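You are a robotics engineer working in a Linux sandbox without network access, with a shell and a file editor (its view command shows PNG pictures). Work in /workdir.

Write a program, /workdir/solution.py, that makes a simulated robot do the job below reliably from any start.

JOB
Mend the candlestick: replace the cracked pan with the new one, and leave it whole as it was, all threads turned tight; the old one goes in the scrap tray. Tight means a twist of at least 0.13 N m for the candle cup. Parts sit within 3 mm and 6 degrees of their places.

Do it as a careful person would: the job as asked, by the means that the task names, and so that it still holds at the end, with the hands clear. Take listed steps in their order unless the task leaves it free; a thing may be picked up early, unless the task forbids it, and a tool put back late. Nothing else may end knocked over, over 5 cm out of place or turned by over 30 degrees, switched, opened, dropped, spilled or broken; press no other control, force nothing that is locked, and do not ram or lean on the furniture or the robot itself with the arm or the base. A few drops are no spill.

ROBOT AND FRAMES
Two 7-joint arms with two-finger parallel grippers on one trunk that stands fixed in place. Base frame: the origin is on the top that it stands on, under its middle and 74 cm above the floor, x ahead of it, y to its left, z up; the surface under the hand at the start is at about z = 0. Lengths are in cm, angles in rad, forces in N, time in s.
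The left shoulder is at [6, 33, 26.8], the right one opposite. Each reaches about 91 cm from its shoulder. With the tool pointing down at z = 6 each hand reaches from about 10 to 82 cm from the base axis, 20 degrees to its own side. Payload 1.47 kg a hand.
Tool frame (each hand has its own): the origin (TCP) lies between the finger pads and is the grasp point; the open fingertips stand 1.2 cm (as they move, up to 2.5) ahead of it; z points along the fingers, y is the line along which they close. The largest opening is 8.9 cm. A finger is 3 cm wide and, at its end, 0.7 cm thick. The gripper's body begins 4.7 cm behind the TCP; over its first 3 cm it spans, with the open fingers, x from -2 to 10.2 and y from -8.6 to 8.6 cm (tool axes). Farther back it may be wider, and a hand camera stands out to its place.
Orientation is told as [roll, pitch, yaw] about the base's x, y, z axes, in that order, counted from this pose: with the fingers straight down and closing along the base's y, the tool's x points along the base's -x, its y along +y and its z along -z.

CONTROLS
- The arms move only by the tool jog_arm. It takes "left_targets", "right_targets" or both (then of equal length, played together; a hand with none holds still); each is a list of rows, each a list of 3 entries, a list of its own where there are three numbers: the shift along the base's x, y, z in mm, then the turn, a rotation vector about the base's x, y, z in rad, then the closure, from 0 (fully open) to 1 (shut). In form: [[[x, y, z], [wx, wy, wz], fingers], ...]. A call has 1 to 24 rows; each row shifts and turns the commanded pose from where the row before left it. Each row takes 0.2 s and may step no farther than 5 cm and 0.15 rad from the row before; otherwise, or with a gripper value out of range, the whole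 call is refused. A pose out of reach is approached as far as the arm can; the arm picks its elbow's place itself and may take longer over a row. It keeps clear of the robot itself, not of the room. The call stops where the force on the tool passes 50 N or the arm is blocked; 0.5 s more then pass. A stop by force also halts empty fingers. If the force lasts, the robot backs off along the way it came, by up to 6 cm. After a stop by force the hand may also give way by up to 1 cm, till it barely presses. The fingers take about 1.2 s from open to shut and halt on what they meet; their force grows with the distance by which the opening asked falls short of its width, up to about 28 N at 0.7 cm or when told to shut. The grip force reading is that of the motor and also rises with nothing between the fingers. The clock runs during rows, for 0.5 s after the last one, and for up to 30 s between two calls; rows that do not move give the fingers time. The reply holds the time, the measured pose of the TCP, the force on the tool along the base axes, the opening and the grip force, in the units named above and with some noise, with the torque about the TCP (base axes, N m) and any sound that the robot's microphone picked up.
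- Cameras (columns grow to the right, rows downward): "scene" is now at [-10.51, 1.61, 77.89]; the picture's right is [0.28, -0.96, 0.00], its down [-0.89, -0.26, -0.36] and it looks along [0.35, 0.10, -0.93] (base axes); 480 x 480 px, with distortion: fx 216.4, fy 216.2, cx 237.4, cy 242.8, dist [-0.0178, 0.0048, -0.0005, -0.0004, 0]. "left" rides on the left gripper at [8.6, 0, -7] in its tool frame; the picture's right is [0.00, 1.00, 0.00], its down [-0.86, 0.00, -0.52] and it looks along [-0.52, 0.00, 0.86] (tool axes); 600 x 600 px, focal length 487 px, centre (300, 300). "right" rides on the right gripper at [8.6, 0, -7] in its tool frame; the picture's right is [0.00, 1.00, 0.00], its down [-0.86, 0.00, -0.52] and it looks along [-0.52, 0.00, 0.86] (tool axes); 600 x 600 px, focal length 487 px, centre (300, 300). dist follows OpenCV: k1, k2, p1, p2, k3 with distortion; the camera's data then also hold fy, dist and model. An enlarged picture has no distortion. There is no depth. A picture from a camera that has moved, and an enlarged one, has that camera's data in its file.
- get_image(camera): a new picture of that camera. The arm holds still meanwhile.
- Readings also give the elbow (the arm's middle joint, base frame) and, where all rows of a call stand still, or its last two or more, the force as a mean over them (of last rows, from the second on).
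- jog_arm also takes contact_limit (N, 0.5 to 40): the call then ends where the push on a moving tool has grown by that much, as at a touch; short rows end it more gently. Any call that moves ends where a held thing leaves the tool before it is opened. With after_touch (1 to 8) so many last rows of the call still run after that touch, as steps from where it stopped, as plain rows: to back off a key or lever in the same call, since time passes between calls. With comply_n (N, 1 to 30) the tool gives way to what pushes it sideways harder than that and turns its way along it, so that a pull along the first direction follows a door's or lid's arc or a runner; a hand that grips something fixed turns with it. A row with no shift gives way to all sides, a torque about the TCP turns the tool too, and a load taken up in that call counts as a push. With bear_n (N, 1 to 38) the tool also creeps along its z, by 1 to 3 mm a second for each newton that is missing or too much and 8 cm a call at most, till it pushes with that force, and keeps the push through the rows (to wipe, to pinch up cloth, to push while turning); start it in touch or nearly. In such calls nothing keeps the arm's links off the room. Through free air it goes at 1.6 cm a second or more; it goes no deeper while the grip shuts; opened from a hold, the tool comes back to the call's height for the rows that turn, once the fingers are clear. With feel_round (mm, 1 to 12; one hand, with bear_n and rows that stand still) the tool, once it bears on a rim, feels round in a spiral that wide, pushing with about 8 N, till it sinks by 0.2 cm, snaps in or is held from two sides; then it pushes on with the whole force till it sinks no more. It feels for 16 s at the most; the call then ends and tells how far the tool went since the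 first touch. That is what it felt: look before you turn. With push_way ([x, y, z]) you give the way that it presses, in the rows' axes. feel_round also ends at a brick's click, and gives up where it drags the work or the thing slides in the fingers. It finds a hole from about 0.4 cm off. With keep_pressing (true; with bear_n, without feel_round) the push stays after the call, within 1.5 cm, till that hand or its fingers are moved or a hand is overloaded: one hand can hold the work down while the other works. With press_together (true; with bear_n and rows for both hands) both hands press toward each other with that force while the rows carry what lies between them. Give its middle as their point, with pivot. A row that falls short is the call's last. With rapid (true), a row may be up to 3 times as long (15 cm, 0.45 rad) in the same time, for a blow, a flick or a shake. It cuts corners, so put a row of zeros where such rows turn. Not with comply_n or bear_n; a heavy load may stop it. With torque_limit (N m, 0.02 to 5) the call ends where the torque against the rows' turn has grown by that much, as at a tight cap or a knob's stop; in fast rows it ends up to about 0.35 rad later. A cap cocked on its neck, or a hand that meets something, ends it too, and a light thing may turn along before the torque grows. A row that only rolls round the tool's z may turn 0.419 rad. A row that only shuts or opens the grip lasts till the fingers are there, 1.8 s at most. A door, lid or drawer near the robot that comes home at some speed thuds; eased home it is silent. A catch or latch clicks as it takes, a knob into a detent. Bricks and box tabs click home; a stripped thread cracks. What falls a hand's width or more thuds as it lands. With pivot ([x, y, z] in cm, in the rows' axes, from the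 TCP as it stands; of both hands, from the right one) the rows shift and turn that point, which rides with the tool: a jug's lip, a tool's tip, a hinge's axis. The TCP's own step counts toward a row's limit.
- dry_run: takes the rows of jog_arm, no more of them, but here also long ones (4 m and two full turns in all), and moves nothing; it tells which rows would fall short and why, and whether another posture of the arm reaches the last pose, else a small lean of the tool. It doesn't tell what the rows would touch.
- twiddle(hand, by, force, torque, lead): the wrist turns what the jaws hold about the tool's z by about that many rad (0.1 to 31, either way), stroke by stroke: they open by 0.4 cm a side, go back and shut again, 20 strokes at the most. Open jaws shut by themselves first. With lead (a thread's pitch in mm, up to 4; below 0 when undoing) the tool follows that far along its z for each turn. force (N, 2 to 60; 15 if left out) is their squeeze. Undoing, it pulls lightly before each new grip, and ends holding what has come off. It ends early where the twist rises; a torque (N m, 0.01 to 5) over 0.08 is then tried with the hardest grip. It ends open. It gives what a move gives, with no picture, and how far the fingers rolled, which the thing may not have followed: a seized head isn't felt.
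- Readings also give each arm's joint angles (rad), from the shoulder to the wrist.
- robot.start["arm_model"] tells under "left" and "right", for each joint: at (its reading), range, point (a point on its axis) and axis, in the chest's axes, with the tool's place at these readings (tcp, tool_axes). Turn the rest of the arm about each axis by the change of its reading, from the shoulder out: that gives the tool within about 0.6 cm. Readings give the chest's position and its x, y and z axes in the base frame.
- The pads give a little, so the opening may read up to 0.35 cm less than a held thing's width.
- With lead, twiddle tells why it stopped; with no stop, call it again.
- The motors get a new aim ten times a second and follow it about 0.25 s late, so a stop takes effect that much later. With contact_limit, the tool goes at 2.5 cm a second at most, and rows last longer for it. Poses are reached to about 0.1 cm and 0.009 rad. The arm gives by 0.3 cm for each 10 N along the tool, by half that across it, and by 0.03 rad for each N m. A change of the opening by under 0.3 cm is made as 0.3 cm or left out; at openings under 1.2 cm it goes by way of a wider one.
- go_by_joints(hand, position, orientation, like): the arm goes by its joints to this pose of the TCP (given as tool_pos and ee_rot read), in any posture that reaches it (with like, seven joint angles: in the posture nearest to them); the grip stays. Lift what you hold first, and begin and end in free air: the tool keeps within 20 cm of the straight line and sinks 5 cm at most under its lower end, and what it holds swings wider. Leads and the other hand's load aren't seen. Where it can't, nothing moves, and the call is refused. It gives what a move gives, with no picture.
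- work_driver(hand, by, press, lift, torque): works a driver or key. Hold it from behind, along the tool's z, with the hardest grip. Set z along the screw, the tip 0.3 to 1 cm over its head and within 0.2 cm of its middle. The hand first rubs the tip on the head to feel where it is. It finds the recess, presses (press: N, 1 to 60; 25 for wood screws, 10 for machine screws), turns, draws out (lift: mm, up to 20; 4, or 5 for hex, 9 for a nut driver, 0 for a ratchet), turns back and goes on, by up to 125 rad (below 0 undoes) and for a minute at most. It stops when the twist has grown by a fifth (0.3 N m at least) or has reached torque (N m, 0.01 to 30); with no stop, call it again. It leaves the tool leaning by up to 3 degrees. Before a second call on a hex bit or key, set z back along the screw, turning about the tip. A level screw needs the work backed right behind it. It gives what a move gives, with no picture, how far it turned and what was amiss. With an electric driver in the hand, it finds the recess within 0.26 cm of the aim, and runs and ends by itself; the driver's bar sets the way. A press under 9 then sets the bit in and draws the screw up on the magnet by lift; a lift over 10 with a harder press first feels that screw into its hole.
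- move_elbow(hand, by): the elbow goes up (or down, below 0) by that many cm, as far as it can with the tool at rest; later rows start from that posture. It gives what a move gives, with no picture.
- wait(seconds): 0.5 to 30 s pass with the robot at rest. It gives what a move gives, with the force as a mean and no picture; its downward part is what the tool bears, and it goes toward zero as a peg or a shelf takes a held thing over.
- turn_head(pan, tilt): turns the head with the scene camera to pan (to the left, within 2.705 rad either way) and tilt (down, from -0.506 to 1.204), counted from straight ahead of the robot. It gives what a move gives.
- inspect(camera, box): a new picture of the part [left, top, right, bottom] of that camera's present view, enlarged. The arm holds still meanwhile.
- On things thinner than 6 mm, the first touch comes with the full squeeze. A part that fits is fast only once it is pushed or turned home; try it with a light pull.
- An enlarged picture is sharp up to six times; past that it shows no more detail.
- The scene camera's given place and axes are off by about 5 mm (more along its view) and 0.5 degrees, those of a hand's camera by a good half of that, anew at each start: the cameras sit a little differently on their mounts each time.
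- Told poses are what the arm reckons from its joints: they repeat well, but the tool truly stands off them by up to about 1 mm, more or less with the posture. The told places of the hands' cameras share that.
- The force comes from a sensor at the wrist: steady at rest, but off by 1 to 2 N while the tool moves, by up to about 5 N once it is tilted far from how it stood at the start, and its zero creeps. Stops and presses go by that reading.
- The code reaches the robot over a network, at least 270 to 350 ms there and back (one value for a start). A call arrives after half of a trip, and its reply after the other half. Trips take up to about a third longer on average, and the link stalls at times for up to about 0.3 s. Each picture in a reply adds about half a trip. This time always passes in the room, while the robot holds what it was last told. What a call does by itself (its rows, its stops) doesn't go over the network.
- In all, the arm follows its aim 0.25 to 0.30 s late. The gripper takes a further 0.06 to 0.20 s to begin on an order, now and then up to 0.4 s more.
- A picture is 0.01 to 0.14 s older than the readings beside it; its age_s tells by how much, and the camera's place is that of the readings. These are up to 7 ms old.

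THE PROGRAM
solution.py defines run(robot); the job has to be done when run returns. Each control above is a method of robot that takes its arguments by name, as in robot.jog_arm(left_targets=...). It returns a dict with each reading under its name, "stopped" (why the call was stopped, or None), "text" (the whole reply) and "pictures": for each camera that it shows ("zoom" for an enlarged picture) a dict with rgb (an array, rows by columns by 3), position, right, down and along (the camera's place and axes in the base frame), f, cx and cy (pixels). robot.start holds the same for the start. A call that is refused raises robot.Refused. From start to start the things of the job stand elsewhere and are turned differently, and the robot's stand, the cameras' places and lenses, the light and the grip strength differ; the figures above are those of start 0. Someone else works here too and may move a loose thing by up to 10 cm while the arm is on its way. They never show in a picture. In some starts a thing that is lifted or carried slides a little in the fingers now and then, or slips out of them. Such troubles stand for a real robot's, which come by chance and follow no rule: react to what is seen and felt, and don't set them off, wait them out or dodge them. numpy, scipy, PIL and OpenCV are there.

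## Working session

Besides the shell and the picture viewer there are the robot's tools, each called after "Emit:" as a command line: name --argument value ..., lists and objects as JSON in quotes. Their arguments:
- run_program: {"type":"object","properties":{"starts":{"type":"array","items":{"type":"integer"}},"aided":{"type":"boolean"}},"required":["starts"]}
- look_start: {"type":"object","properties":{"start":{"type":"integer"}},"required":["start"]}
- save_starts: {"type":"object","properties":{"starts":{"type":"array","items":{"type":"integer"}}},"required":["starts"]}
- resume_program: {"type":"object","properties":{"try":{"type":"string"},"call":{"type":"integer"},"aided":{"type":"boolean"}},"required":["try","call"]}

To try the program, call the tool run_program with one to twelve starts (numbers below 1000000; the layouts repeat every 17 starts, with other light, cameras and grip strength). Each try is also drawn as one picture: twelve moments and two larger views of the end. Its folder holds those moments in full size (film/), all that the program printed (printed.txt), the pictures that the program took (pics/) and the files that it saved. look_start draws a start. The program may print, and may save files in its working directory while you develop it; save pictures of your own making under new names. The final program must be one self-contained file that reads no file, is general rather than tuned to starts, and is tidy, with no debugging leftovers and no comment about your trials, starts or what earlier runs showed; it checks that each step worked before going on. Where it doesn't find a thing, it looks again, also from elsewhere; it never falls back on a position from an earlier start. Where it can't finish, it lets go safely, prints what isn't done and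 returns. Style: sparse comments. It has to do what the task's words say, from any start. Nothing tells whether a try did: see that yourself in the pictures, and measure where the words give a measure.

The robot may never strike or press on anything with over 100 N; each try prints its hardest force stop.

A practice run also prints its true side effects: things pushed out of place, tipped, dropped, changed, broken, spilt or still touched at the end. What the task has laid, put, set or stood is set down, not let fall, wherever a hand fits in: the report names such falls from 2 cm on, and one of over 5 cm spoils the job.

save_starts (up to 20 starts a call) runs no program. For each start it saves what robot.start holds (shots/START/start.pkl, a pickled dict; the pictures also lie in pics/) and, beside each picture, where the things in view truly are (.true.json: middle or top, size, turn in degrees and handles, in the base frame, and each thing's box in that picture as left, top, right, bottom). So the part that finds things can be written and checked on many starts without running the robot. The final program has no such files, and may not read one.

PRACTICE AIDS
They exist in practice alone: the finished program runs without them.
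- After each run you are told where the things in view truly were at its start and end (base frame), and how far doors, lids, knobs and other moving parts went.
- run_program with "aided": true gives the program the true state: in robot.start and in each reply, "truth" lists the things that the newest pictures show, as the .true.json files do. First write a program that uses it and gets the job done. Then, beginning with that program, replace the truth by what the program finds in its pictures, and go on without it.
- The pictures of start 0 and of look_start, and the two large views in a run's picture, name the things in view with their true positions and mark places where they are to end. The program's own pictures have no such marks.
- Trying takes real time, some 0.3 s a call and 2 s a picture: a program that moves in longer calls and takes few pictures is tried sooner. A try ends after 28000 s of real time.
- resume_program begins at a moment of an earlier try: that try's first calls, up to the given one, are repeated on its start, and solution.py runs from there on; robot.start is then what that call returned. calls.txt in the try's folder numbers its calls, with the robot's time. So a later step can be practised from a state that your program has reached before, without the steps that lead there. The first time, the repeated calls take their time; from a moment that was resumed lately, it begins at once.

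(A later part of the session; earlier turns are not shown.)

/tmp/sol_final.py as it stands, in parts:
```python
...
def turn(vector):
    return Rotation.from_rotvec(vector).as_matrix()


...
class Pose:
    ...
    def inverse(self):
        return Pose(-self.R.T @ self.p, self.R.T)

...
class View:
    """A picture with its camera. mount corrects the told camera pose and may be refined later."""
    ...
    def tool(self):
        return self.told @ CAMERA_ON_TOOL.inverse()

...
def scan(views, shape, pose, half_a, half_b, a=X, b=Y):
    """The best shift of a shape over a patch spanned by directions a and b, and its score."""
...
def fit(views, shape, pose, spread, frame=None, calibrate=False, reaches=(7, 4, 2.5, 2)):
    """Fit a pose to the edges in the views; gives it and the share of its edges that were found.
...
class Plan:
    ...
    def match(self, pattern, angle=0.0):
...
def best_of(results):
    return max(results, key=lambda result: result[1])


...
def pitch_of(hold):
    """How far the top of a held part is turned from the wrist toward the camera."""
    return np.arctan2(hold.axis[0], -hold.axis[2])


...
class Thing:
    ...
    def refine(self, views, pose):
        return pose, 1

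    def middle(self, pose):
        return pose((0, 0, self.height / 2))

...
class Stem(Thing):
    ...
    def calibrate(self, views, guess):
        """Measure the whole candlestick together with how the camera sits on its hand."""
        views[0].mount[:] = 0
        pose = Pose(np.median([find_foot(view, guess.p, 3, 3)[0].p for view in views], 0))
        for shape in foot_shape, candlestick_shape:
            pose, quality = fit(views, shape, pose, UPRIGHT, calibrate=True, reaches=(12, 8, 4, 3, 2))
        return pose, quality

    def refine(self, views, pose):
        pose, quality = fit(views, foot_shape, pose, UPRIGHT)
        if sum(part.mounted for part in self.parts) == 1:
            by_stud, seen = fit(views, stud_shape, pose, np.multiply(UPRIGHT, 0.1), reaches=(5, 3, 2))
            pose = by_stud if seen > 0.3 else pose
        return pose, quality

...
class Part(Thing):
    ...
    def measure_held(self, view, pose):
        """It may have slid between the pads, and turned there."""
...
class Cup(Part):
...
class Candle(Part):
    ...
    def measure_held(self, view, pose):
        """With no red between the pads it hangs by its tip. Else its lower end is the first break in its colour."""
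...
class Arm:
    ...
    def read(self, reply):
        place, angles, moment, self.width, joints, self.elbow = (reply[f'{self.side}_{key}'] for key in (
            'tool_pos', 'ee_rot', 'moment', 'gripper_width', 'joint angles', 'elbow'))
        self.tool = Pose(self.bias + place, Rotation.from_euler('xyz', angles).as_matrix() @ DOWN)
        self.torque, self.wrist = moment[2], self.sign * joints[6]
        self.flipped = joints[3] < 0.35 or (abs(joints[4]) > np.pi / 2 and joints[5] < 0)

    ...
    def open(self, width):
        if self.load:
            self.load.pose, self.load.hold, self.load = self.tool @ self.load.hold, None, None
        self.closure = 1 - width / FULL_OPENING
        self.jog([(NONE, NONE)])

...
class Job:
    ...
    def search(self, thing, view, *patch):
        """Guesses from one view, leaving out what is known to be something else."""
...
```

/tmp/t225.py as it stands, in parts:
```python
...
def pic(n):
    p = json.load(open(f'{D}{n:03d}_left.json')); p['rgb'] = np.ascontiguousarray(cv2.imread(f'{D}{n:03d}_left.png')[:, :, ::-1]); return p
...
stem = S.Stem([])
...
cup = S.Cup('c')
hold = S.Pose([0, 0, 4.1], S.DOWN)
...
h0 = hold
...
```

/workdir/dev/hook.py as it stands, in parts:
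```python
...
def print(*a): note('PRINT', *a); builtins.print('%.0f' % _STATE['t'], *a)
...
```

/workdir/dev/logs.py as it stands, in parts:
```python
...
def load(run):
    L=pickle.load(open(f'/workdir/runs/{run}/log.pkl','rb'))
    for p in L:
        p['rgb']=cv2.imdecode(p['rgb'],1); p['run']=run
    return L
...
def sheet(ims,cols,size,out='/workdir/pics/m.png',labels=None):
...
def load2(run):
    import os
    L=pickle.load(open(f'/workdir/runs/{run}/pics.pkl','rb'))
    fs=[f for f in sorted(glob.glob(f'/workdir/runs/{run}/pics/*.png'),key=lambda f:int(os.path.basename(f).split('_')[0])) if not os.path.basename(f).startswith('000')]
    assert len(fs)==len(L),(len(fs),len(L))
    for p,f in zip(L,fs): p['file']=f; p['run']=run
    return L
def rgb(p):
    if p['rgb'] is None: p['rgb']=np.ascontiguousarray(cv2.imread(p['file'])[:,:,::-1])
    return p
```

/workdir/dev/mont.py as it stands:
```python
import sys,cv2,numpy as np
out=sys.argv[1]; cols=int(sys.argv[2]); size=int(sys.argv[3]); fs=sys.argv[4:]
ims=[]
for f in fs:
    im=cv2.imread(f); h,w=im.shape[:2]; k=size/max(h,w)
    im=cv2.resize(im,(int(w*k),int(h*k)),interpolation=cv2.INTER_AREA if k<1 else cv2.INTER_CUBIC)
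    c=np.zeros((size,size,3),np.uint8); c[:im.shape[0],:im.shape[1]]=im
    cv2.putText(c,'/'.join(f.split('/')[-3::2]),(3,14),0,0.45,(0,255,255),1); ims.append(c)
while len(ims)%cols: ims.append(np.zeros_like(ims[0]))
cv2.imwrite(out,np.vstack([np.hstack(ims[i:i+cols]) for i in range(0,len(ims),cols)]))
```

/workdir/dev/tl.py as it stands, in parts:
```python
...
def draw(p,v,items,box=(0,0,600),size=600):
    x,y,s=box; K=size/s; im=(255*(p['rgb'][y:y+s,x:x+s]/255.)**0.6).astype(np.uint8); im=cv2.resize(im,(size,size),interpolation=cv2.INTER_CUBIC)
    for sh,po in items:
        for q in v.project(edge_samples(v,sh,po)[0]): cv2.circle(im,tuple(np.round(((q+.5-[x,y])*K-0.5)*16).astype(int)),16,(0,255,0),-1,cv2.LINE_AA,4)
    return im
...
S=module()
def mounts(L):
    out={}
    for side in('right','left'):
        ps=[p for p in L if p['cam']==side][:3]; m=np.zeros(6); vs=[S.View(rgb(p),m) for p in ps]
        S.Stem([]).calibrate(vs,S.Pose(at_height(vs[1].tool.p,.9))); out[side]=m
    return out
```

```bash
cd /workdir && cat >> /tmp/t225.py <<'E'
print()
for n in 338, 340, 342, 344, 348, 350, 353:
    v = S.View(pic(n), mount); t = v.tool
    st, q = stem.refine([v], S.Pose([37.65, 1.2, 0.9]))
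    s2, q2 = S.fit([v], S.stud_shape, st, np.multiply(S.UPRIGHT, 0.1), reaches=(5, 3, 2))
    print(n, 'tool', t.p, 'lean %.2f' % np.degrees(np.pi - t.lean), 'end', (t @ h0).p, 'foot', st.p, '%.2f' % q, 'stud', s2.p, '%.2f' % q2)
E
python /tmp/t225.py | tail -8; sed -n 294,314p runs/066_start225/calls.txt
```

```text
338 tool [37.62  1.15 21.25] lean 0.24 end [37.6   1.19 17.19] foot [37.62  1.22  0.9 ] 0.71 stud [37.67  1.19  0.9 ] 0.80
340 tool [37.76  1.25 20.76] lean 0.23 end [37.74  1.3  16.7 ] foot [37.64  1.23  0.9 ] 0.78 stud [37.69  1.2   0.9 ] 0.74
342 tool [37.66  1.15 18.89] lean 0.28 end [37.6   1.2  14.83] foot [37.64  1.25  0.9 ] 0.76 stud [37.66  1.24  0.9 ] 0.23
344 tool [37.74  1.13 18.76] lean 0.28 end [37.72  1.18 14.69] foot [37.64  1.22  0.9 ] 0.80 stud [37.65  1.16  0.9 ] 0.26
348 tool [37.79  1.14 20.68] lean 2.58 end [37.63  1.32 16.62] foot [37.64  1.25  0.9 ] 0.77 stud [37.68  1.22  0.9 ] 0.77
350 tool [38.01  0.73 19.31] lean 2.58 end [37.85  0.91 15.25] foot [37.62  1.23  0.9 ] 0.79 stud [37.63  1.23  0.9 ] 0.23
353 tool [38.03  0.85 19.3 ] lean 2.56 end [37.87  1.03 15.24] foot [37.64  1.24  0.9 ] 0.76 stud [37.65  1.24  0.9 ] 0.26
294 486.8 s jog_arm
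295 487.1 s get_image
296 488.4 s jog_arm
297 488.7 s get_image
298 490.6 s jog_arm
299 491.0 s get_image
300 492.2 s jog_arm
301 492.5 s get_image
302 494.6 s jog_arm
303 495.6 s jog_arm
304 496.8 s jog_arm
305 497.1 s get_image
306 499.0 s jog_arm
307 499.3 s get_image
308 500.6 s jog_arm
309 500.9 s get_image
310 503.4 s jog_arm
311 504.9 s jog_arm
312 506.7 s jog_arm
313 507.8 s jog_arm
314 511.0 s jog_arm
```

```bash
cd /workdir && cat >> /tmp/t225.py <<'E'
print()
v = S.View(pic(348), mount); rng = np.random.default_rng(0); bad = 0
for k in range(40):
    a = rng.uniform(-0.06, -0.03); h = S.Pose(h0.p + [rng.uniform(0.03, 0.14), 0, -rng.uniform(0.05, 0.16)], S.turn(a * S.Y) @ h0.R)
    pose, q = cup.measure_held(v, v.tool @ h); hold = v.tool.inverse() @ pose
    if abs(hold.p[2] - 4.06) > 0.1: bad += 1; print('BAD', h.p, '%.1f' % np.degrees(S.pitch_of(h)), hold.p, '%.1f %.2f' % (np.degrees(S.pitch_of(hold)), q))
print(bad)
E
python /tmp/t225.py | tail -12
```

```text
353 met 2.4 [-0.09  0.01  4.08] 0.3 0.64  direct [-0.06 -0.01  4.06] 0.1 0.64
353 met2 -2.2 [-0.07 -0.01  4.07] 0.1 0.64  direct [-0.06 -0.01  4.06] 0.1 0.63

338 tool [37.62  1.15 21.25] lean 0.24 end [37.6   1.19 17.19] foot [37.62  1.22  0.9 ] 0.71 stud [37.67  1.19  0.9 ] 0.80
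340 tool [37.76  1.25 20.76] lean 0.23 end [37.74  1.3  16.7 ] foot [37.64  1.23  0.9 ] 0.78 stud [37.69  1.2   0.9 ] 0.74
342 tool [37.66  1.15 18.89] lean 0.28 end [37.6   1.2  14.83] foot [37.64  1.25  0.9 ] 0.76 stud [37.66  1.24  0.9 ] 0.23
344 tool [37.74  1.13 18.76] lean 0.28 end [37.72  1.18 14.69] foot [37.64  1.22  0.9 ] 0.80 stud [37.65  1.16  0.9 ] 0.26
348 tool [37.79  1.14 20.68] lean 2.58 end [37.63  1.32 16.62] foot [37.64  1.25  0.9 ] 0.77 stud [37.68  1.22  0.9 ] 0.77
350 tool [38.01  0.73 19.31] lean 2.58 end [37.85  0.91 15.25] foot [37.62  1.23  0.9 ] 0.79 stud [37.63  1.23  0.9 ] 0.23
353 tool [38.03  0.85 19.3 ] lean 2.56 end [37.87  1.03 15.24] foot [37.64  1.24  0.9 ] 0.76 stud [37.65  1.24  0.9 ] 0.26

0
```

```bash
cd /workdir && sed -i 's/a = rng.uniform(-0.06, -0.03)/a = rng.uniform(0.035, 0.055)/' /tmp/t225.py && python /tmp/t225.py | tail -12
```

```text
BAD [ 0.04 -0.01  3.94] -3.0 [-0.35 -0.01  4.57] -2.6 0.44
BAD [ 0.01 -0.01  4.  ] -2.7 [-0.29 -0.01  4.54] -2.9 0.42
BAD [ 0.03 -0.01  3.98] -2.7 [-0.34 -0.01  4.56] -2.6 0.48
BAD [ 0.07 -0.01  3.91] -2.5 [-0.33 -0.01  4.56] -2.7 0.44
BAD [-0.01 -0.01  3.95] -2.9 [-0.36 -0.02  4.58] -2.6 0.46
BAD [-0.01 -0.01  4.01] -2.8 [-0.34 -0.01  4.57] -2.7 0.48
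BAD [ 0.02 -0.01  3.93] -3.0 [-0.33 -0.01  4.56] -2.7 0.43
BAD [-0.02 -0.01  3.94] -3.0 [-0.34 -0.01  4.56] -2.7 0.47
BAD [ 0.08 -0.01  4.01] -3.0 [-0.33 -0.01  4.56] -2.7 0.48
BAD [ 0.08 -0.01  3.91] -2.9 [-0.33 -0.01  4.55] -2.6 0.43
BAD [ 0.02 -0.01  3.99] -2.9 [-0.35 -0.01  4.57] -2.7 0.49
14
```

```bash
cd /workdir && cat dev/tl.py && ls runs/*/pics.pkl | cut -d/ -f2 | tr '\n' ' ' && nproc && diff <(cat dev/src/*.py | grep -v '^ *note(') dev/final_candidate.py && echo same; cp -r dev/src dev/src_065; cp dev/final_candidate.py dev/final_065.py
```

```text
import sys,time; sys.path[:0]=['dev','dev/src']
from logs import *
from a_vision import *
DOWN=np.diag([-1.,1,-1])
def tool(p): s=p['cam']; return Pose(p['last'][s+'_tool_pos'],Rotation.from_euler('xyz',p['last'][s+'_ee_rot']).as_matrix()@DOWN)
def calib(L,tag='calib'):
    m=np.zeros(6); ps=[p for p in L if p['tag'] in('calib','ringA') and p['cam']=='left'][:4]; vs=[View(p,m) for p in ps]
    c=np.array(ps[0]['T']['candlestick stem']['centre'])
    f=Pose(np.mean([find_foot(v,c,3,3)[0].p for v in vs],0))
    f,q=fit(vs,stem_shape(),f,[1,1,0,0,0,0],calibrate=True,reaches=(12,8,4))
    f,q=fit(vs,stem_shape(True,False,True),f,[1,1,0,0,0,0],calibrate=True,reaches=(12,8,4,3,2))
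    return m,f,q,vs
def draw(p,v,items,box=(0,0,600),size=600):
    x,y,s=box; K=size/s; im=(255*(p['rgb'][y:y+s,x:x+s]/255.)**0.6).astype(np.uint8); im=cv2.resize(im,(size,size),interpolation=cv2.INTER_CUBIC)
    for sh,po in items:
        for q in v.project(edge_samples(v,sh,po)[0]): cv2.circle(im,tuple(np.round(((q+.5-[x,y])*K-0.5)*16).astype(int)),16,(0,255,0),-1,cv2.LINE_AA,4)
    return im
import types
def module():
    m=types.ModuleType('sol'); m.note=lambda *a:None
    exec(compile(''.join(open(f).read() for f in sorted(glob.glob('/workdir/dev/src/*.py'))),'sol','exec'),m.__dict__); return m
S=module()
def mounts(L):
    out={}
    for side in('right','left'):
        ps=[p for p in L if p['cam']==side][:3]; m=np.zeros(6); vs=[S.View(rgb(p),m) for p in ps]
        S.Stem([]).calibrate(vs,S.Pose(at_height(vs[1].tool.p,.9))); out[side]=m
    return out
015_start0 016_start0 017_start101 017_start102 017_start103 017_start104 017_start105 017_start106 017_start107 017_start108 017_start109 017_start110 017_start111 017_start112 021_start104 021_start106 021_start107 021_start110 021_start111 021_start112 022_start0 023_start104 024_start101 024_start102 024_start103 024_start104 024_start105 024_start106 024_start107 024_start108 025_start101 025_start102 025_start103 025_start104 025_start105 025_start107 025_start109 025_start110 027_start105 027_start110 027_start113 027_start114 027_start115 027_start116 027_start117 027_start118 028_start0 028_start3 028_start4 029_start0 029_start3 029_start4 030_start3 030_start4 031_start3 031_start4 032_start119 032_start120 032_start121 032_start122 032_start123 032_start124 032_start125 032_start126 032_start127 032_start128 032_start129 032_start130 039_start131 039_start132 039_start133 039_start134 039_start135 039_start136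 039_start137 039_start138 039_start139 039_start140 039_start141 039_start142 040_start143 040_start144 040_start145 040_start146 040_start147 040_start148 040_start149 040_start150 040_start151 040_start152 040_start153 040_start154 041_start145 041_start146 041_start150 041_start154 042_start146 043_start145 044_start150 046_start146 047_start145 048_start150 049_start146 050_start155 050_start156 050_start157 050_start158 050_start159 050_start160 050_start161 050_start162 050_start163 050_start164 050_start165 050_start166 054_start167 054_start168 054_start169 054_start170 054_start171 054_start172 054_start173 054_start174 054_start175 054_start176 054_start177 054_start178 056_start170 056_start172 056_start173 056_start179 056_start180 056_start181 056_start182 056_start183 057_start173 057_start183 058_start173 059_start183 062_start202 062_start203 063_start202 064_start202 067_start225 2
same
```

```bash
cd /workdir && cat > dev/t_collect.py <<'E'
import sys,re; sys.path[:0]=['dev']
from tl import *
out=[]
for r in sorted(glob.glob('runs/0[3456]*/pics.pkl')):
    r=r.split('/')[1]
    if r[:3] not in ('032','039','040','050','054','056','067'): continue
    try: L=load2(r); M=mounts(L)
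    except Exception as e: print(r,e); continue
    last={}
    for line in open(f'runs/{r}/log.txt'):
        m=re.match(r'.* p(\d+) held (candle cup|new pan|cracked pan) \[(.*)\] (\S+) (\S+)',line)
        if not m: continue
        p=L[int(m[1])-1]
        out.append(dict(run=r,name=m[2],hold=np.array(m[3].split(),float),pitch=float(m[4]),q=float(m[5]),mount=M[p['cam']],pic={k:p[k] for k in('position','right','down','along','f','cx','cy','file')}))
pickle.dump(out,open('/tmp/held.pkl','wb'))
for n in 'candle cup','new pan','cracked pan':
    o=[x for x in out if x['name']==n]; print(n,len(o),np.percentile([x['q'] for x in o],[0,1,5,25,50,95]).round(2),np.percentile([x['hold'][2] for x in o],[0,1,5,50,95,99,100]).round(2),np.percentile([x['pitch'] for x in o],[0,1,5,50,95,99,100]).round(1))
for x in out:
    if x['name']=='candle cup' and (abs(x['pitch'])>1.5 or x['q']<0.45): print(x['run'],x['pic']['file'][-12:],x['hold'],x['pitch'],x['q'])
E
time python dev/t_collect.py | head -70
```

```text
candle cup 270 [0.22 0.38 0.5  0.57 0.62 0.68] [3.94 3.98 4.02 4.12 4.35 4.68 4.82] [-20.3  -1.7  -0.7  -0.1   0.4   2.    2.3]
new pan 165 [0.62 0.63 0.66 0.74 0.82 0.9 ] [2.04 2.16 2.24 2.36 2.48 2.51 2.54] [-22.8 -22.3 -21.3  -0.3   0.3   4.2   4.3]
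cracked pan 147 [0.57 0.61 0.62 0.68 0.73 0.87] [2.19 2.19 2.22 2.34 2.53 3.03 3.08] [-26.1 -16.9  -3.4  -0.3   0.2   0.4   0.5]
032_start124 303_left.png [-0.59  0.03  4.35] 2.094 0.356
032_start129 338_left.png [-0.66 -0.02  4.57] 1.968 0.38
039_start140 510_left.png [-0.1  -0.    4.24] -3.516 0.432
040_start144 180_left.png [0.06 0.   4.12] -0.312 0.225
050_start162 374_left.png [-0.28 -0.    4.24] 0.852 0.438
050_start163 364_left.png [-0.64  0.02  4.46] 2.314 0.395
054_start170 652_left.png [ 1.15 -0.02  4.05] -19.995 0.491
054_start170 657_left.png [ 1.16 -0.03  4.06] -20.305 0.466
056_start180 223_left.png [-0.6  -0.03  4.37] 2.318 0.367
056_start180 401_left.png [-0.26 -0.    4.18] 0.644 0.407
real	1m9.235s
user	1m7.127s
sys	0m0.739s
```

```bash
cd /workdir && cat > dev/t_held2.py <<'E'
import sys,re; sys.path[:0]=['dev']
from tl import *
from multiprocessing import Pool
np.set_printoptions(suppress=True,precision=2,linewidth=200)
P=S.Pose
def old(self,view,pose):
    tool, results = view.tool, []
    for angle in 0, 0.12, -0.12, 0.25, -0.25:
        turned = pose.turned(angle * tool.R[:, 1], self.middle(pose))
        start, _ = S.scan([view], self.shape, turned, 0.6, 1.8, tool.R[:, 0], tool.axis)
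        results.append(S.fit([view], self.shape, start, self.held_spread, P(self.middle(start), tool.R)))
        if results[0][1] > 0.6: break
    return S.best_of(results)
def new(self,view,pose):
    tool, results = view.tool, []
    for angle in np.linspace(-0.28, 0.28, 15):
        turned = pose.turned(angle * tool.R[:, 1], self.middle(pose))
        results.append(S.scan([view], self.shape, turned, 0.6, 1.8, tool.R[:, 0], tool.axis))
    starts=[pose]+[s for s,_ in sorted(results,key=lambda r:-r[1])[:3]]
    return S.best_of([S.fit([view], self.shape, s, self.held_spread, P(self.middle(s), tool.R)) for s in starts])
def new2(self,view,pose):
    tool, results = view.tool, []
    starts=[pose]
    for angle in np.linspace(-0.28, 0.28, 15):
        turned = pose.turned(angle * tool.R[:, 1], self.middle(pose))
        starts.append(S.scan([view], self.shape, turned, 0.6, 1.8, tool.R[:, 0], tool.axis)[0])
    return S.best_of([S.fit([view], self.shape, s, self.held_spread, P(self.middle(s), tool.R)) for s in starts])
def cur(self,view,pose): return self.measure_held(view,pose)
M={k:globals()[k] for k in sys.argv[2:]}
def one(a):
    i,x=a; rng=np.random.default_rng(i); p=dict(x['pic'],rgb=None); v=S.View(rgb(p),x['mount'])
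    part=(S.Cup if 'cup' in x['name'] else S.Pan)('x')
    true=P(x['hold'],S.turn(-np.radians(x['pitch'])*S.Y)@S.DOWN); out=[]
    for kind in range(3):
        if kind==0: h=true
        elif kind==1:
            a=rng.choice([-1,1])*rng.uniform(.02,.09); h=true.turned(a*S.Y,part.middle(true))+[0,0,-abs(a)*np.sign(a)*2.8]
        else: h=true.turned(rng.uniform(-.2,.2)*S.Y,part.middle(true))+[rng.uniform(-.3,.3),0,rng.uniform(-1.2,.3)]
        for k,f in M.items():
            t=time.process_time(); po,q=f(part,v,v.tool@h); g=v.tool.inverse()@po
            out.append((kind,k,np.linalg.norm(g.p-true.p),q,time.process_time()-t,i))
    return out
D=[x for x in pickle.load(open('/tmp/held.pkl','rb')) if sys.argv[1] in x['name'] and x['q']>0.5][::3]
cv2.setNumThreads(1)
R=sum(Pool(2).map(one,enumerate(D)),[])
for kind in range(3):
    for k in M:
        r=np.array([x[2:] for x in R if x[:2]==(kind,k)]); bad=r[:,0]>0.2
        print(kind,k,'n',len(r),'bad',bad.sum(),'q of bad',r[bad,1][:12],'min good q %.2f'%r[~bad,1].min(),'err p50/p95',np.percentile(r[~bad,0],[50,95]),'t %.2f'%r[:,2].mean())
E
export OMP_NUM_THREADS=1 OPENBLAS_NUM_THREADS=1; time python dev/t_held2.py cup old new new2
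```

```text
0 old n 85 bad 0 q of bad [] min good q 0.44 err p50/p95 [0.01 0.03] t 0.12
0 new n 85 bad 0 q of bad [] min good q 0.50 err p50/p95 [0.01 0.04] t 0.40
0 new2 n 85 bad 0 q of bad [] min good q 0.53 err p50/p95 [0.01 0.04] t 0.75
1 old n 85 bad 0 q of bad [] min good q 0.47 err p50/p95 [0.01 0.04] t 0.14
1 new n 85 bad 0 q of bad [] min good q 0.52 err p50/p95 [0.01 0.03] t 0.40
1 new2 n 85 bad 0 q of bad [] min good q 0.53 err p50/p95 [0.01 0.03] t 0.75
2 old n 85 bad 1 q of bad [0.36] min good q 0.49 err p50/p95 [0.01 0.05] t 0.19
2 new n 85 bad 1 q of bad [0.39] min good q 0.53 err p50/p95 [0.01 0.04] t 0.40
2 new2 n 85 bad 0 q of bad [] min good q 0.53 err p50/p95 [0.01 0.03] t 0.76
real	2m53.826s
user	5m34.508s
sys	0m0.477s
```

```bash
cd /workdir && python - <<'E'
import pickle, json, numpy as np
D=pickle.load(open('/tmp/held.pkl','rb')); H=[]
for a,b in zip(D,D[1:]):
    if a['run']==b['run'] and a['name']==b['name']=='candle cup' and a['q']>.5 and b['q']<.45:
        print(a['run'],a['hold'],a['pitch'],'->',b['hold'],b['pitch'],b['q']); H.append(dict(b,hold=a['hold'],pitch=a['pitch'],q=.6,name='hard cup'))
p=json.load(open('runs/066_start225/pics/348_left.json')); p['file']='runs/066_start225/pics/348_left.png'
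H.append(dict(run='225',name='hard cup',hold=np.array([-.06,-.01,4.06]),pitch=.1,q=.6,mount=np.array([.17,.17,.44,0,0,0]),pic=p))
import sys,glob; sys.path[:0]=['dev']
from tl import *
m=np.zeros(6); vs=[]
for n in 37,39,42:
    q=json.load(open(f'runs/066_start225/pics/{n:03d}_left.json')); q.update(rgb=None,file=f'runs/066_start225/pics/{n:03d}_left.png'); vs.append(S.View(rgb(q),m))
S.Stem([]).calibrate(vs,S.Pose([37.6,1.2,.9])); H[-1]['mount']=m
pickle.dump(D+[h for h in H for _ in range(24)],open('/tmp/held2.pkl','wb'))
E
sed -i 's#/tmp/held.pkl#/tmp/held2.pkl#' dev/t_held2.py; export OMP_NUM_THREADS=1 OPENBLAS_NUM_THREADS=1; time python dev/t_held2.py hard old new new2
```

```text
056_start180 [ 0.03 -0.02  4.02] 0.044 -> [-0.6  -0.03  4.37] 2.318 0.367
0 old n 16 bad 8 q of bad [0.36 0.36 0.36 0.36 0.36 0.36 0.36 0.36] min good q 0.61 err p50/p95 [0.01 0.01] t 0.15
0 new n 16 bad 0 q of bad [] min good q 0.52 err p50/p95 [0.02 0.02] t 0.40
0 new2 n 16 bad 0 q of bad [] min good q 0.52 err p50/p95 [0.02 0.02] t 0.76
1 old n 16 bad 12 q of bad [0.39 0.37 0.37 0.4  0.35 0.36 0.37 0.41 0.48 0.44 0.47 0.45] min good q 0.59 err p50/p95 [0.   0.01] t 0.22
1 new n 16 bad 2 q of bad [0.37 0.36] min good q 0.42 err p50/p95 [0.01 0.03] t 0.41
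1 new2 n 16 bad 2 q of bad [0.38 0.39] min good q 0.42 err p50/p95 [0.01 0.03] t 0.75
2 old n 16 bad 6 q of bad [0.41 0.37 0.42 0.37 0.36 0.42] min good q 0.45 err p50/p95 [0.01 0.1 ] t 0.22
2 new n 16 bad 7 q of bad [0.38 0.37 0.37 0.37 0.41 0.37 0.38] min good q 0.53 err p50/p95 [0.01 0.02] t 0.41
2 new2 n 16 bad 2 q of bad [0.39 0.42] min good q 0.51 err p50/p95 [0.02 0.03] t 0.75
real	0m33.331s
user	1m5.509s
sys	0m0.142s
```

```bash
cd /workdir && cat > /tmp/v.py <<'E'
import sys; sys.path[:0]=['dev']
from tl import *
np.set_printoptions(suppress=True,precision=2,linewidth=200)
D=pickle.load(open('/tmp/held2.pkl','rb')); ims=[]; lab=[]
sel=[x for x in D if x['name']=='candle cup' and x['q']<.45]
for x in sel:
    p=dict(x['pic'],rgb=None); v=S.View(rgb(p),x['mount']); cup=S.Cup('c')
    h=S.Pose(x['hold'],S.turn(-np.radians(x['pitch'])*S.Y)@S.DOWN)
    po,q=S.fit([v],cup.shape,v.tool@S.Pose([-.04,0,4.07],S.DOWN),cup.held_spread,S.Pose(v.tool((0,0,1.9)),v.tool.R))
    print(x['run'],x['hold'],x['pitch'],x['q'],'direct',(v.tool.inverse()@po).p,q)
    ims.append(draw(p,v,[(cup.shape,v.tool@h)],(170,300,260),400)); lab.append(x['run'])
sheet(ims,4,400,'/tmp/m.png',lab)
E
python /tmp/v.py
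```

```text
032_start124 [-0.59  0.03  4.35] 2.094 0.356 direct [0.01 0.02 4.03] 0.4641816990887089
032_start129 [-0.66 -0.02  4.57] 1.968 0.38 direct [-0.03  0.    4.23] 0.5290223315914124
039_start140 [-0.1  -0.    4.24] -3.516 0.432 direct [-0.04 -0.    4.07] 0.5229906310463326
040_start144 [0.06 0.   4.12] -0.312 0.225 direct [0.26 0.01 3.86] 0.19150579154268543
050_start162 [-0.28 -0.    4.24] 0.852 0.438 direct [-0.03 -0.01  4.11] 0.5185106884843104
050_start163 [-0.64  0.02  4.46] 2.314 0.395 direct [-0.01  0.02  4.16] 0.5218349522095517
056_start180 [-0.6  -0.03  4.37] 2.318 0.367 direct [ 0.04 -0.02  4.04] 0.5217867505544522
056_start180 [-0.26 -0.    4.18] 0.644 0.407 direct [-0.01 -0.03  4.06] 0.5302481886702385
```

View /tmp/m.png

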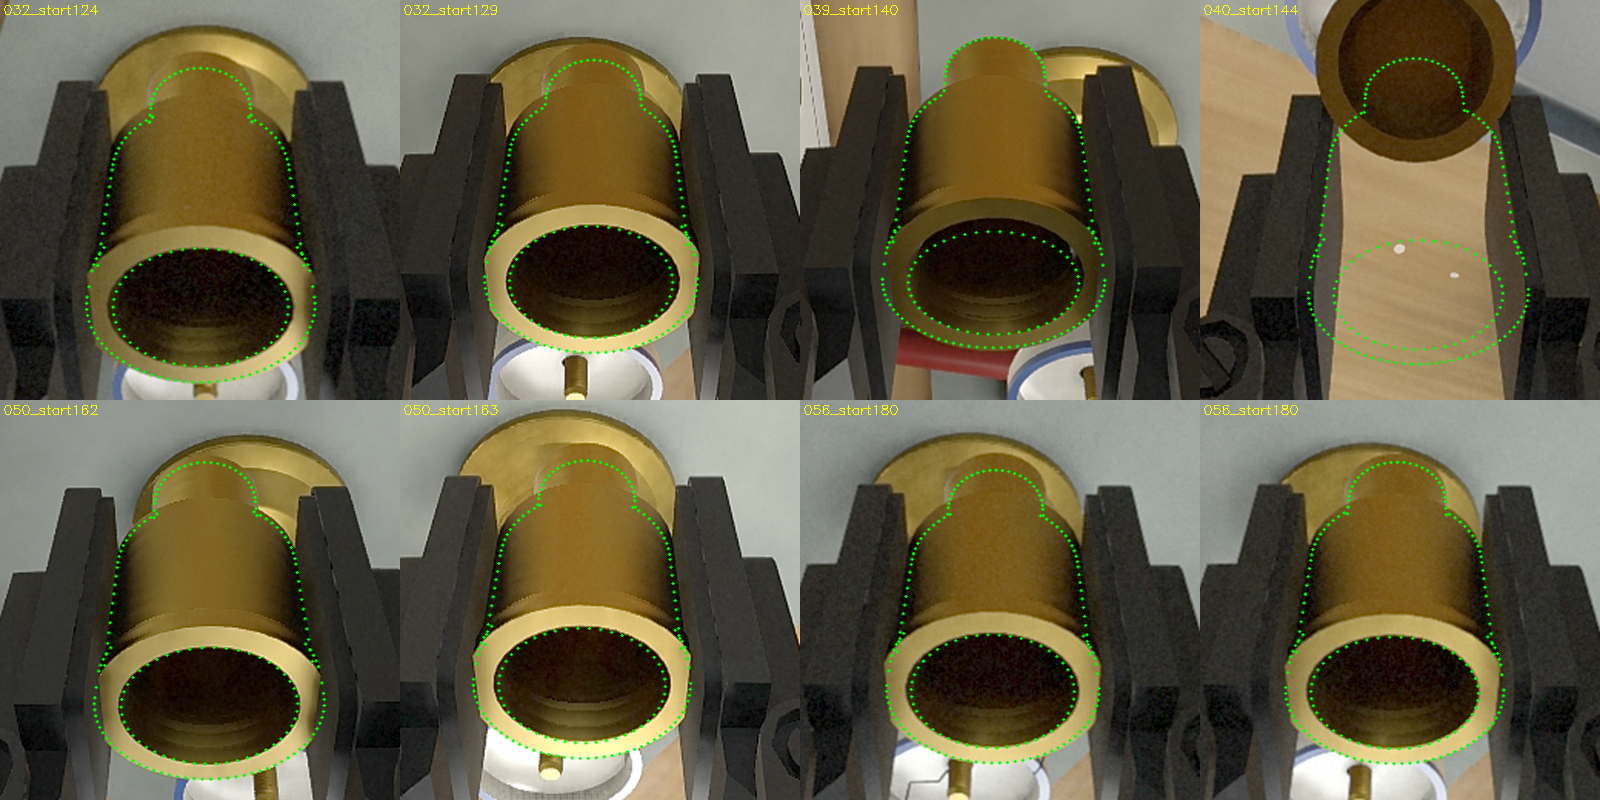

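```bash
cd /workdir && python - <<'E'
import sys; sys.path[:0]=['dev']
from tl import *
D=pickle.load(open('/tmp/held2.pkl','rb')); H=[D[-1]]; D=[x for x in D if x['name']!='hard cup']
for x in D:
    if x['name']=='candle cup' and .3<x['q']<.45:
        p=dict(x['pic'],rgb=None); v=S.View(rgb(p),x['mount']); cup=S.Cup('c')
        po,q=S.fit([v],cup.shape,v.tool@S.Pose([-.04,0,4.07],S.DOWN),cup.held_spread,S.Pose(v.tool((0,0,1.9)),v.tool.R)); h=v.tool.inverse()@po
        H.append(dict(x,hold=h.p,pitch=np.degrees(S.pitch_of(h)),q=.6,name='hard cup'))
pickle.dump(D+[h for h in H for _ in range(18)],open('/tmp/held2.pkl','wb'))
s=open('dev/t_held2.py').read()
s=s.replace("def cur(",'''def new3(self,view,pose):
    tool = view.tool
    def settle(s): return S.fit([view], self.shape, s, self.held_spread, P(self.middle(s), tool.R))
    starts=[pose]
    for angle in np.linspace(-0.28, 0.28, 9):
        turned = pose.turned(angle * tool.R[:, 1], self.middle(pose))
        starts.append(S.scan([view], self.shape, turned, 0.6, 1.8, tool.R[:, 0], tool.axis)[0])
    return S.best_of([settle(settle(s)[0]) for s in starts])
def new4(self,view,pose):
    tool = view.tool
    def settle(s): return S.fit([view], self.shape, s, self.held_spread, P(self.middle(s), tool.R), reaches=(14,10,7,4,2.5,2))
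    starts=[pose]
    for angle in np.linspace(-0.28, 0.28, 9):
        turned = pose.turned(angle * tool.R[:, 1], self.middle(pose))
        starts.append(S.scan([view], self.shape, turned, 0.6, 1.8, tool.R[:, 0], tool.axis)[0])
    return S.best_of([settle(s) for s in starts])
def cur(''')
open('dev/t_held2.py','w').write(s)
E
export OMP_NUM_THREADS=1 OPENBLAS_NUM_THREADS=1; time python dev/t_held2.py hard old new2 new3 new4
```

```text
0 old n 48 bad 36 q of bad [0.38 0.38 0.38 0.38 0.38 0.38 0.38 0.38 0.38 0.38 0.38 0.38] min good q 0.56 err p50/p95 [0.01 0.01] t 0.22
0 new2 n 48 bad 0 q of bad [] min good q 0.48 err p50/p95 [0.01 0.01] t 0.76
0 new3 n 48 bad 0 q of bad [] min good q 0.50 err p50/p95 [0.01 0.04] t 0.76
0 new4 n 48 bad 0 q of bad [] min good q 0.47 err p50/p95 [0.02 0.07] t 0.62
1 old n 48 bad 22 q of bad [0.49 0.46 0.37 0.35 0.37 0.36 0.34 0.4  0.39 0.41 0.41 0.39] min good q 0.42 err p50/p95 [0.02 0.16] t 0.24
1 new2 n 48 bad 7 q of bad [0.37 0.38 0.37 0.43 0.5  0.47 0.4 ] min good q 0.47 err p50/p95 [0.01 0.03] t 0.75
1 new3 n 48 bad 2 q of bad [0.38 0.4 ] min good q 0.47 err p50/p95 [0.01 0.04] t 0.75
1 new4 n 48 bad 2 q of bad [0.48 0.47] min good q 0.46 err p50/p95 [0.01 0.07] t 0.61
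2 old n 48 bad 28 q of bad [0.43 0.43 0.37 0.37 0.4  0.35 0.37 0.32 0.41 0.5  0.42 0.44] min good q 0.42 err p50/p95 [0.07 0.16] t 0.24
2 new2 n 48 bad 10 q of bad [0.4  0.37 0.37 0.5  0.48 0.46 0.4  0.47 0.39 0.49] min good q 0.44 err p50/p95 [0.01 0.1 ] t 0.76
2 new3 n 48 bad 9 q of bad [0.37 0.38 0.38 0.37 0.38 0.49 0.39 0.4  0.39] min good q 0.46 err p50/p95 [0.01 0.08] t 0.75
2 new4 n 48 bad 1 q of bad [0.4] min good q 0.44 err p50/p95 [0.02 0.08] t 0.62
real	2m54.860s
user	5m40.356s
sys	0m0.282s
```

```bash
cd /workdir && python - <<'E'
import sys,json; sys.path[:0]=['dev']
from tl import *
np.set_printoptions(suppress=True,precision=2,linewidth=200)
fs=sorted(glob.glob('runs/065_start214/pics/*_left.png')+glob.glob('runs/065_start214/pics/*_right.png'),key=lambda f:int(f.split('/')[-1].split('_')[0]))
for f in fs[-32:]:
    p=json.load(open(f[:-3]+'json')); p['rgb']=np.zeros((4,4,3),np.uint8); t=S.View(p,np.zeros(6)).tool
    print(f.split('/')[-1],t.p,'%.1f'%np.degrees(np.pi-t.lean))
E
```

```text
406_left.png [33.65  6.14 17.45] 0.3
411_left.png [33.62  5.99 17.45] 0.2
413_left.png [33.61  6.01 17.34] 0.3
419_left.png [33.66  6.08 17.38] 0.3
421_left.png [33.68  6.07 17.4 ] 0.2
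439_left.png [38.62 21.95 23.41] 0.2
441_left.png [38.69 21.89 23.5 ] 0.0
443_left.png [38.68 21.9  23.43] 0.2
448_left.png [38.64 21.84 16.38] 0.1
450_left.png [38.72 21.82  9.25] 0.1
456_left.png [38.7  21.88 29.35] 0.4
459_left.png [33.73  6.03 29.25] 0.4
461_left.png [33.76  6.06 28.33] 0.5
463_left.png [33.76  6.15 26.36] 0.4
466_left.png [33.65  6.17 26.38] 0.6
470_left.png [33.63  6.17 28.32] 0.4
472_left.png [33.55  6.18 26.41] 0.5
474_left.png [33.6   6.31 26.28] 0.4
478_left.png [33.48  6.2  28.36] 0.9
480_left.png [33.55  6.25 26.07] 0.3
482_left.png [33.54  6.23 26.09] 0.5
486_left.png [33.47  6.25 28.34] 0.6
489_left.png [33.52  6.26 29.22] 0.3
491_left.png [33.44  6.28 29.24] 0.0
493_left.png [33.47  6.28 29.24] 0.1
496_left.png [33.68  6.04 29.24] 0.6
498_left.png [33.7   6.06 28.1 ] 1.0
501_left.png [33.65  6.13 26.16] 0.5
503_left.png [33.65  6.12 26.15] 0.5
509_left.png [33.63  6.08 32.56] 0.5
511_left.png [33.65  5.99 32.6 ] 0.4
513_left.png [33.65  5.99 32.56] 0.5
```

```bash
cd /workdir && python - <<'E'
import glob,re,numpy as np
np.set_printoptions(suppress=True,precision=2,linewidth=200)
A=[]
for f in sorted(glob.glob('runs/0[3-6]*/log.txt')):
    rows=[l for l in open(f) if 'aim candle cup' in l or re.search('lowered candle (True|False)',l)]
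    a=[[*map(float,re.search(r'\[(.*)\]',l)[1].split()),float(l.split()[-1])] for l in rows if 'aim' in l]
    A+=a
    if len(a)>1: print(f.split('/')[1],[np.round(x,2).tolist() for x in a][:4],[l.split()[6] for l in rows if 'lowered' in l][:6])
A=np.array(A); h=np.hypot(A[:,0],A[:,1]); print(len(A),'xy',np.percentile(h,[50,90,99]),'z',np.percentile(A[:,2],[1,10,50,90,99]),'q',np.percentile(A[:,3],[0,10,50]),np.corrcoef(h,abs(A[:,2]))[0,1])
E
python dev/mont.py /tmp/m.png 4 400 runs/065_start214/pics/{459,461,466,470,474,478,486,503}_left.png
```

```text
032_start122 [[0.06, 0.08, -0.11, 0.53], [0.0, -0.0, -0.01, 0.52]] ['0.116', '1.785', '0.045']
032_start126 [[0.01, 0.06, -0.18, 0.5], [-0.07, 0.03, -0.27, 0.55], [0.04, -0.03, -0.28, 0.51]] ['-0.085', '2.004', '2.910', '0.043']
032_start128 [[0.11, 0.09, -0.0, 0.43], [0.05, -0.06, -0.08, 0.44]] ['0.176', '1.859', '0.069']
039_start132 [[0.47, -0.72, -0.1, 0.05], [-0.0, 0.04, -0.0, 0.55]] ['0.324', '-0.009']
039_start141 [[-0.16, -0.01, -0.35, 0.42], [-0.02, -0.04, -0.42, 0.51]] ['0.066', '-0.054', '2.572', '0.070']
040_start143 [[0.07, -0.1, 0.11, 0.51], [-0.02, 0.06, -0.06, 0.52], [0.04, -0.02, 0.04, 0.49]] ['0.016', '1.958', '2.733', '0.070']
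047_start145 [[0.13, -0.06, 0.16, 0.54], [0.01, 0.06, 0.17, 0.56], [0.0, -0.06, 0.15, 0.53]] ['0.074', '2.121', '2.658', '0.120']
054_start168 [[0.07, -0.04, 0.08, 0.48], [-0.1, 0.04, -0.04, 0.5], [0.06, -0.01, -0.22, 0.51]] ['-0.138', '-0.006', '1.985', '2.724', '0.030']
059_start183 [[-0.52, 0.12, -0.6, 0.42], [0.06, 0.04, -0.34, 0.64], [0.02, -0.0, -0.39, 0.63], [-0.03, -0.02, -0.35, 0.58]] ['3.550', '1.879', '2.423', '2.350', '2.422', '2.433']
064_start202 [[-0.28, -0.18, -0.53, 0.36], [0.12, -0.05, -0.28, 0.47]] ['0.365', '-0.024', '2.514', '0.060']
96 xy [0.08 0.16 0.55] z [-0.6  -0.38 -0.08  0.07  0.16] q [0.05 0.44 0.52] 0.1582099086574464
```

View /tmp/m.png

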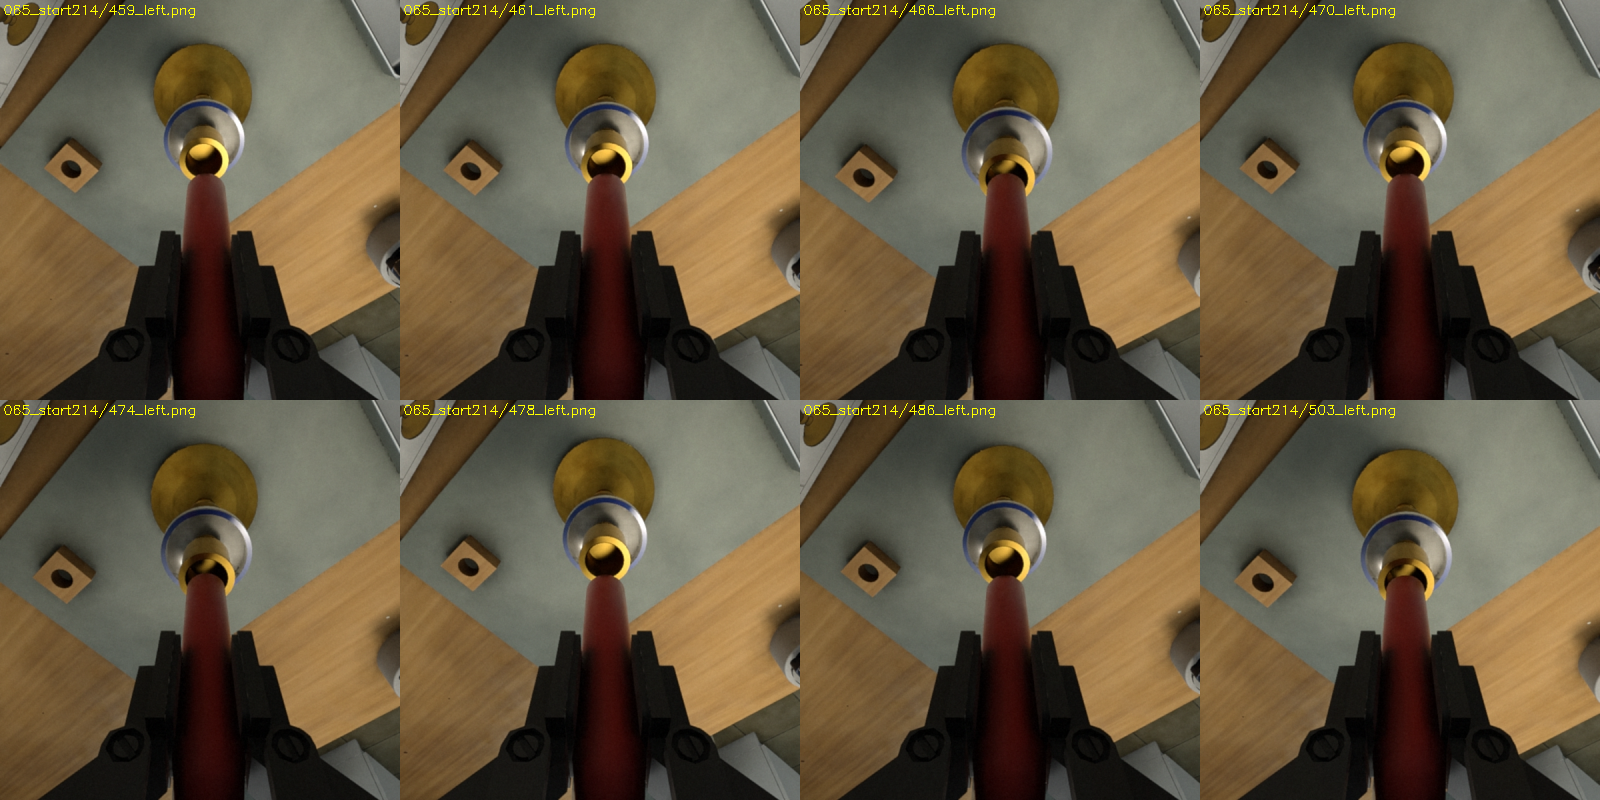

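```bash
cd /workdir && grep -n "def measure_held" -A 12 dev/src/b_things.py | head -16; grep -n "def set_down" -A 62 dev/src/d_job.py | tail -45; grep -n "def bring" -A 24 dev/src/d_job.py; grep -n "def grasp" -A 11 dev/src/d_job.py;  grep -n "def reach_for" -A 16 dev/src/d_job.py; head -12 dev/src/a_vision.py
```

```text
165:    def measure_held(self, view, pose):
166-        """It may have slid between the pads, and turned there."""
167-        tool, results = view.tool, []
168-        for angle in 0, 0.12, -0.12, 0.25, -0.25:
169-            turned = pose.turned(angle * tool.R[:, 1], self.middle(pose))
170-            start, _ = scan([view], self.shape, turned, 0.6, 1.8, tool.R[:, 0], tool.axis)
171-            results.append(fit([view], self.shape, start, self.held_spread, Pose(self.middle(start), tool.R)))
172-            if results[0][1] > 0.6:
173-                break
174-        return best_of(results)
175-
176-    def obstacles(self):
177-        return [[*self.pose((0, 0, h)) + self.radius * np.sin(self.pose.lean) * Z, self.radius]
--
237:    def measure_held(self, view, pose):
238-        """With no red between the pads it hangs by its tip. Else its lower end is the first break in its colour."""
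338-            slants = [arm.pose(pose.p, twist, -0.6 if tilt > 0 else 0.8) for pose, twist in zip(poses, TWISTS)]
339-            costs = self.rate(slants, part.opening)[1]
340-        but = self.stack() if thing in self.stack() else []
341-        twist = TWISTS[poses.index(self.roomiest(poses, costs, part.release, *but))]
342-        self.travel(tool_at(twist))
343-        arm.check_load()
344-        slack = 0 if seat.rim else part.slack
345-        for nudge in NUDGES if seat.rim else NUDGES[:2]:
346-            arm.go(tool_at(twist, seat.rim + slack + 2.5), contact_limit=5)
347-            pose, quality = thing.refine([arm.check_load()], thing.pose)
348-            note('aim', thing.name, pose.p - thing.pose.p, quality)
349-            if quality < 0.2 or apart(pose.p, thing.pose.p) > 0.6:
350-                break
351-            thing.pose = Pose(at_height(pose.p, thing.pose.p[2]), thing.pose.R)
352-            for _ in range(2 if seat.rim else 0):
353-                arm.go(tool_at(twist, seat.rim + 0.5) + nudge, contact_limit=5)
354-                arm.look()
355-            touched = arm.shift((seat.place[2] - 2 - underside(arm.tool)[2]) * Z, 0.2, contact_limit=3)
356-            short = underside(arm.tool)[2] - seat.place[2]
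357-            note('lowered', part.name, touched, short, underside(arm.tool) - seat.place, tilt)
358-            if touched and seat.fits(short - slack):
359-                arm.open(part.opening if tilt else part.release)
360-                arm.shift(2 * Z, 0.5)
361-                self.rise()
362-                return
363-            if touched and seat.rim:
364-                arm.load_met(seat.place[2] + seat.rim)
365-            arm.shift((seat.rim + 1.5 - min(short, seat.rim)) * Z)
366-        thing.lost = True
367-        raise Mishap(f'the {thing.name} does not take the {part.name}')
368-
369-    def put_down(self):
370-        part = self.arm.load
371-        if part:
372-            try:
373-                self.set_down(self.free_spot(), next_tilt(part.pitch))
374-            except OutOfReach:
375-                self.set_down(self.free_spot(), np.copysign(np.pi / 2, part.pitch) * (abs(part.pitch) > LYING))
376-
377-    def bring(self, part, seat):
378-        """Carry a part to a seat, until it is seen to rest there. One held badly is put down and taken anew."""
379-        for _ in range(6):
380-            if not self.arm.load:
381-                if seat.thing.lost:
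382-                    self.locate(seat.thing, part.pose.p)
377:    def bring(self, part, seat):
378-        """Carry a part to a seat, until it is seen to rest there. One held badly is put down and taken anew."""
379-        for _ in range(6):
380-            if not self.arm.load:
381-                if seat.thing.lost:
382-                    self.locate(seat.thing, part.pose.p)
383-                self.locate(part, seat.place)
384-                note('holds', part.name, part.pose.p - seat.place, np.degrees(part.pose.lean))
385-                if seat.holds(part):
386-                    return
387-                if part.misses > 2:
388-                    part.misses = 0
389-                    self.push_clear(part)
390-                    continue
391-                self.pick_up(part)
392-            if abs(part.pitch) > SLANTED or part.dangles:
393-                self.put_down()
394-            else:
395-                self.set_down(seat)
396-        raise Mishap(f'the {part.name} does not stay in its place')
397-
398-    # The thread
399-
400-    def grip_cup(self, twist):
401-        """With the open fingers round the cup: swing the wrist, centre on the cup from both sides and grip it.
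232:    def grasp(self, part, height, twist, pitch=0.0):
233-        """The tool pose that takes a part across its axis, with the fingertips clear of the ground."""
234-        point, axis = part.pose(height * Z), part.pose.axis
235-        pose = self.arm.pose(point, twist, pitch)
236-        if part.pose.lean > 0.15:
237-            across = pose.R[:, 1]
238-            pose = pose.turned(swing(across, across - (across @ axis) * axis), point)
239-        pose = pose @ Pose((0.4 * np.sign(pitch), 0, -PAD))
240-        tips = pose(list(product((-1.5, 1.5), np.array([-1, 1]) * (part.opening / 2 + 0.4), [part.tips])))
241-        return pose + max(0, np.max(self.ground(tips) + 0.15 - tips[:, 2])) * Z
242-
243-    def best_grasp(self, part):
256:    def reach_for(self, part, grasp):
257-        """Bring the open fingers round a part, making sure that it is still there."""
258-        arm = self.arm
259-        self.rise()
260-        arm.open(part.opening)
261-        self.travel(grasp)
262-        above = Pose(at_height(grasp.p, max(row[2] for row in part.obstacles()) + 3.8), grasp.R)
263-        for pose in (above, grasp) if above.p[2] < arm.tool.p[2] - 2 else (grasp,):
264-            arm.go(pose, contact_limit=5)
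265-            seen, quality = part.refine([arm.look()], part.pose)
266-            note('reach', part.name, seen.p - part.pose.p, quality, arm.tool.p - pose.p)
267-            if quality < 0.2 or apart(part.middle(seen), part.middle(part.pose)) > 0.6:
268-                raise Mishap(f'the {part.name} has moved')
269-        arm.go(grasp)
270-
271-    def lift(self, part):
272-        """Draw a gripped part up, with less pull than the candlestick weighs; tells whether it came free."""
"""Mend the candlestick: swap the cracked pan for the new one and screw it together again."""
from contextlib import suppress
from itertools import product

import cv2
import numpy as np
from scipy.spatial.distance import cdist
from scipy.spatial.transform import Rotation

X, Y, Z = np.eye(3)

# Colour contrasts, as weights on log RGB.
```

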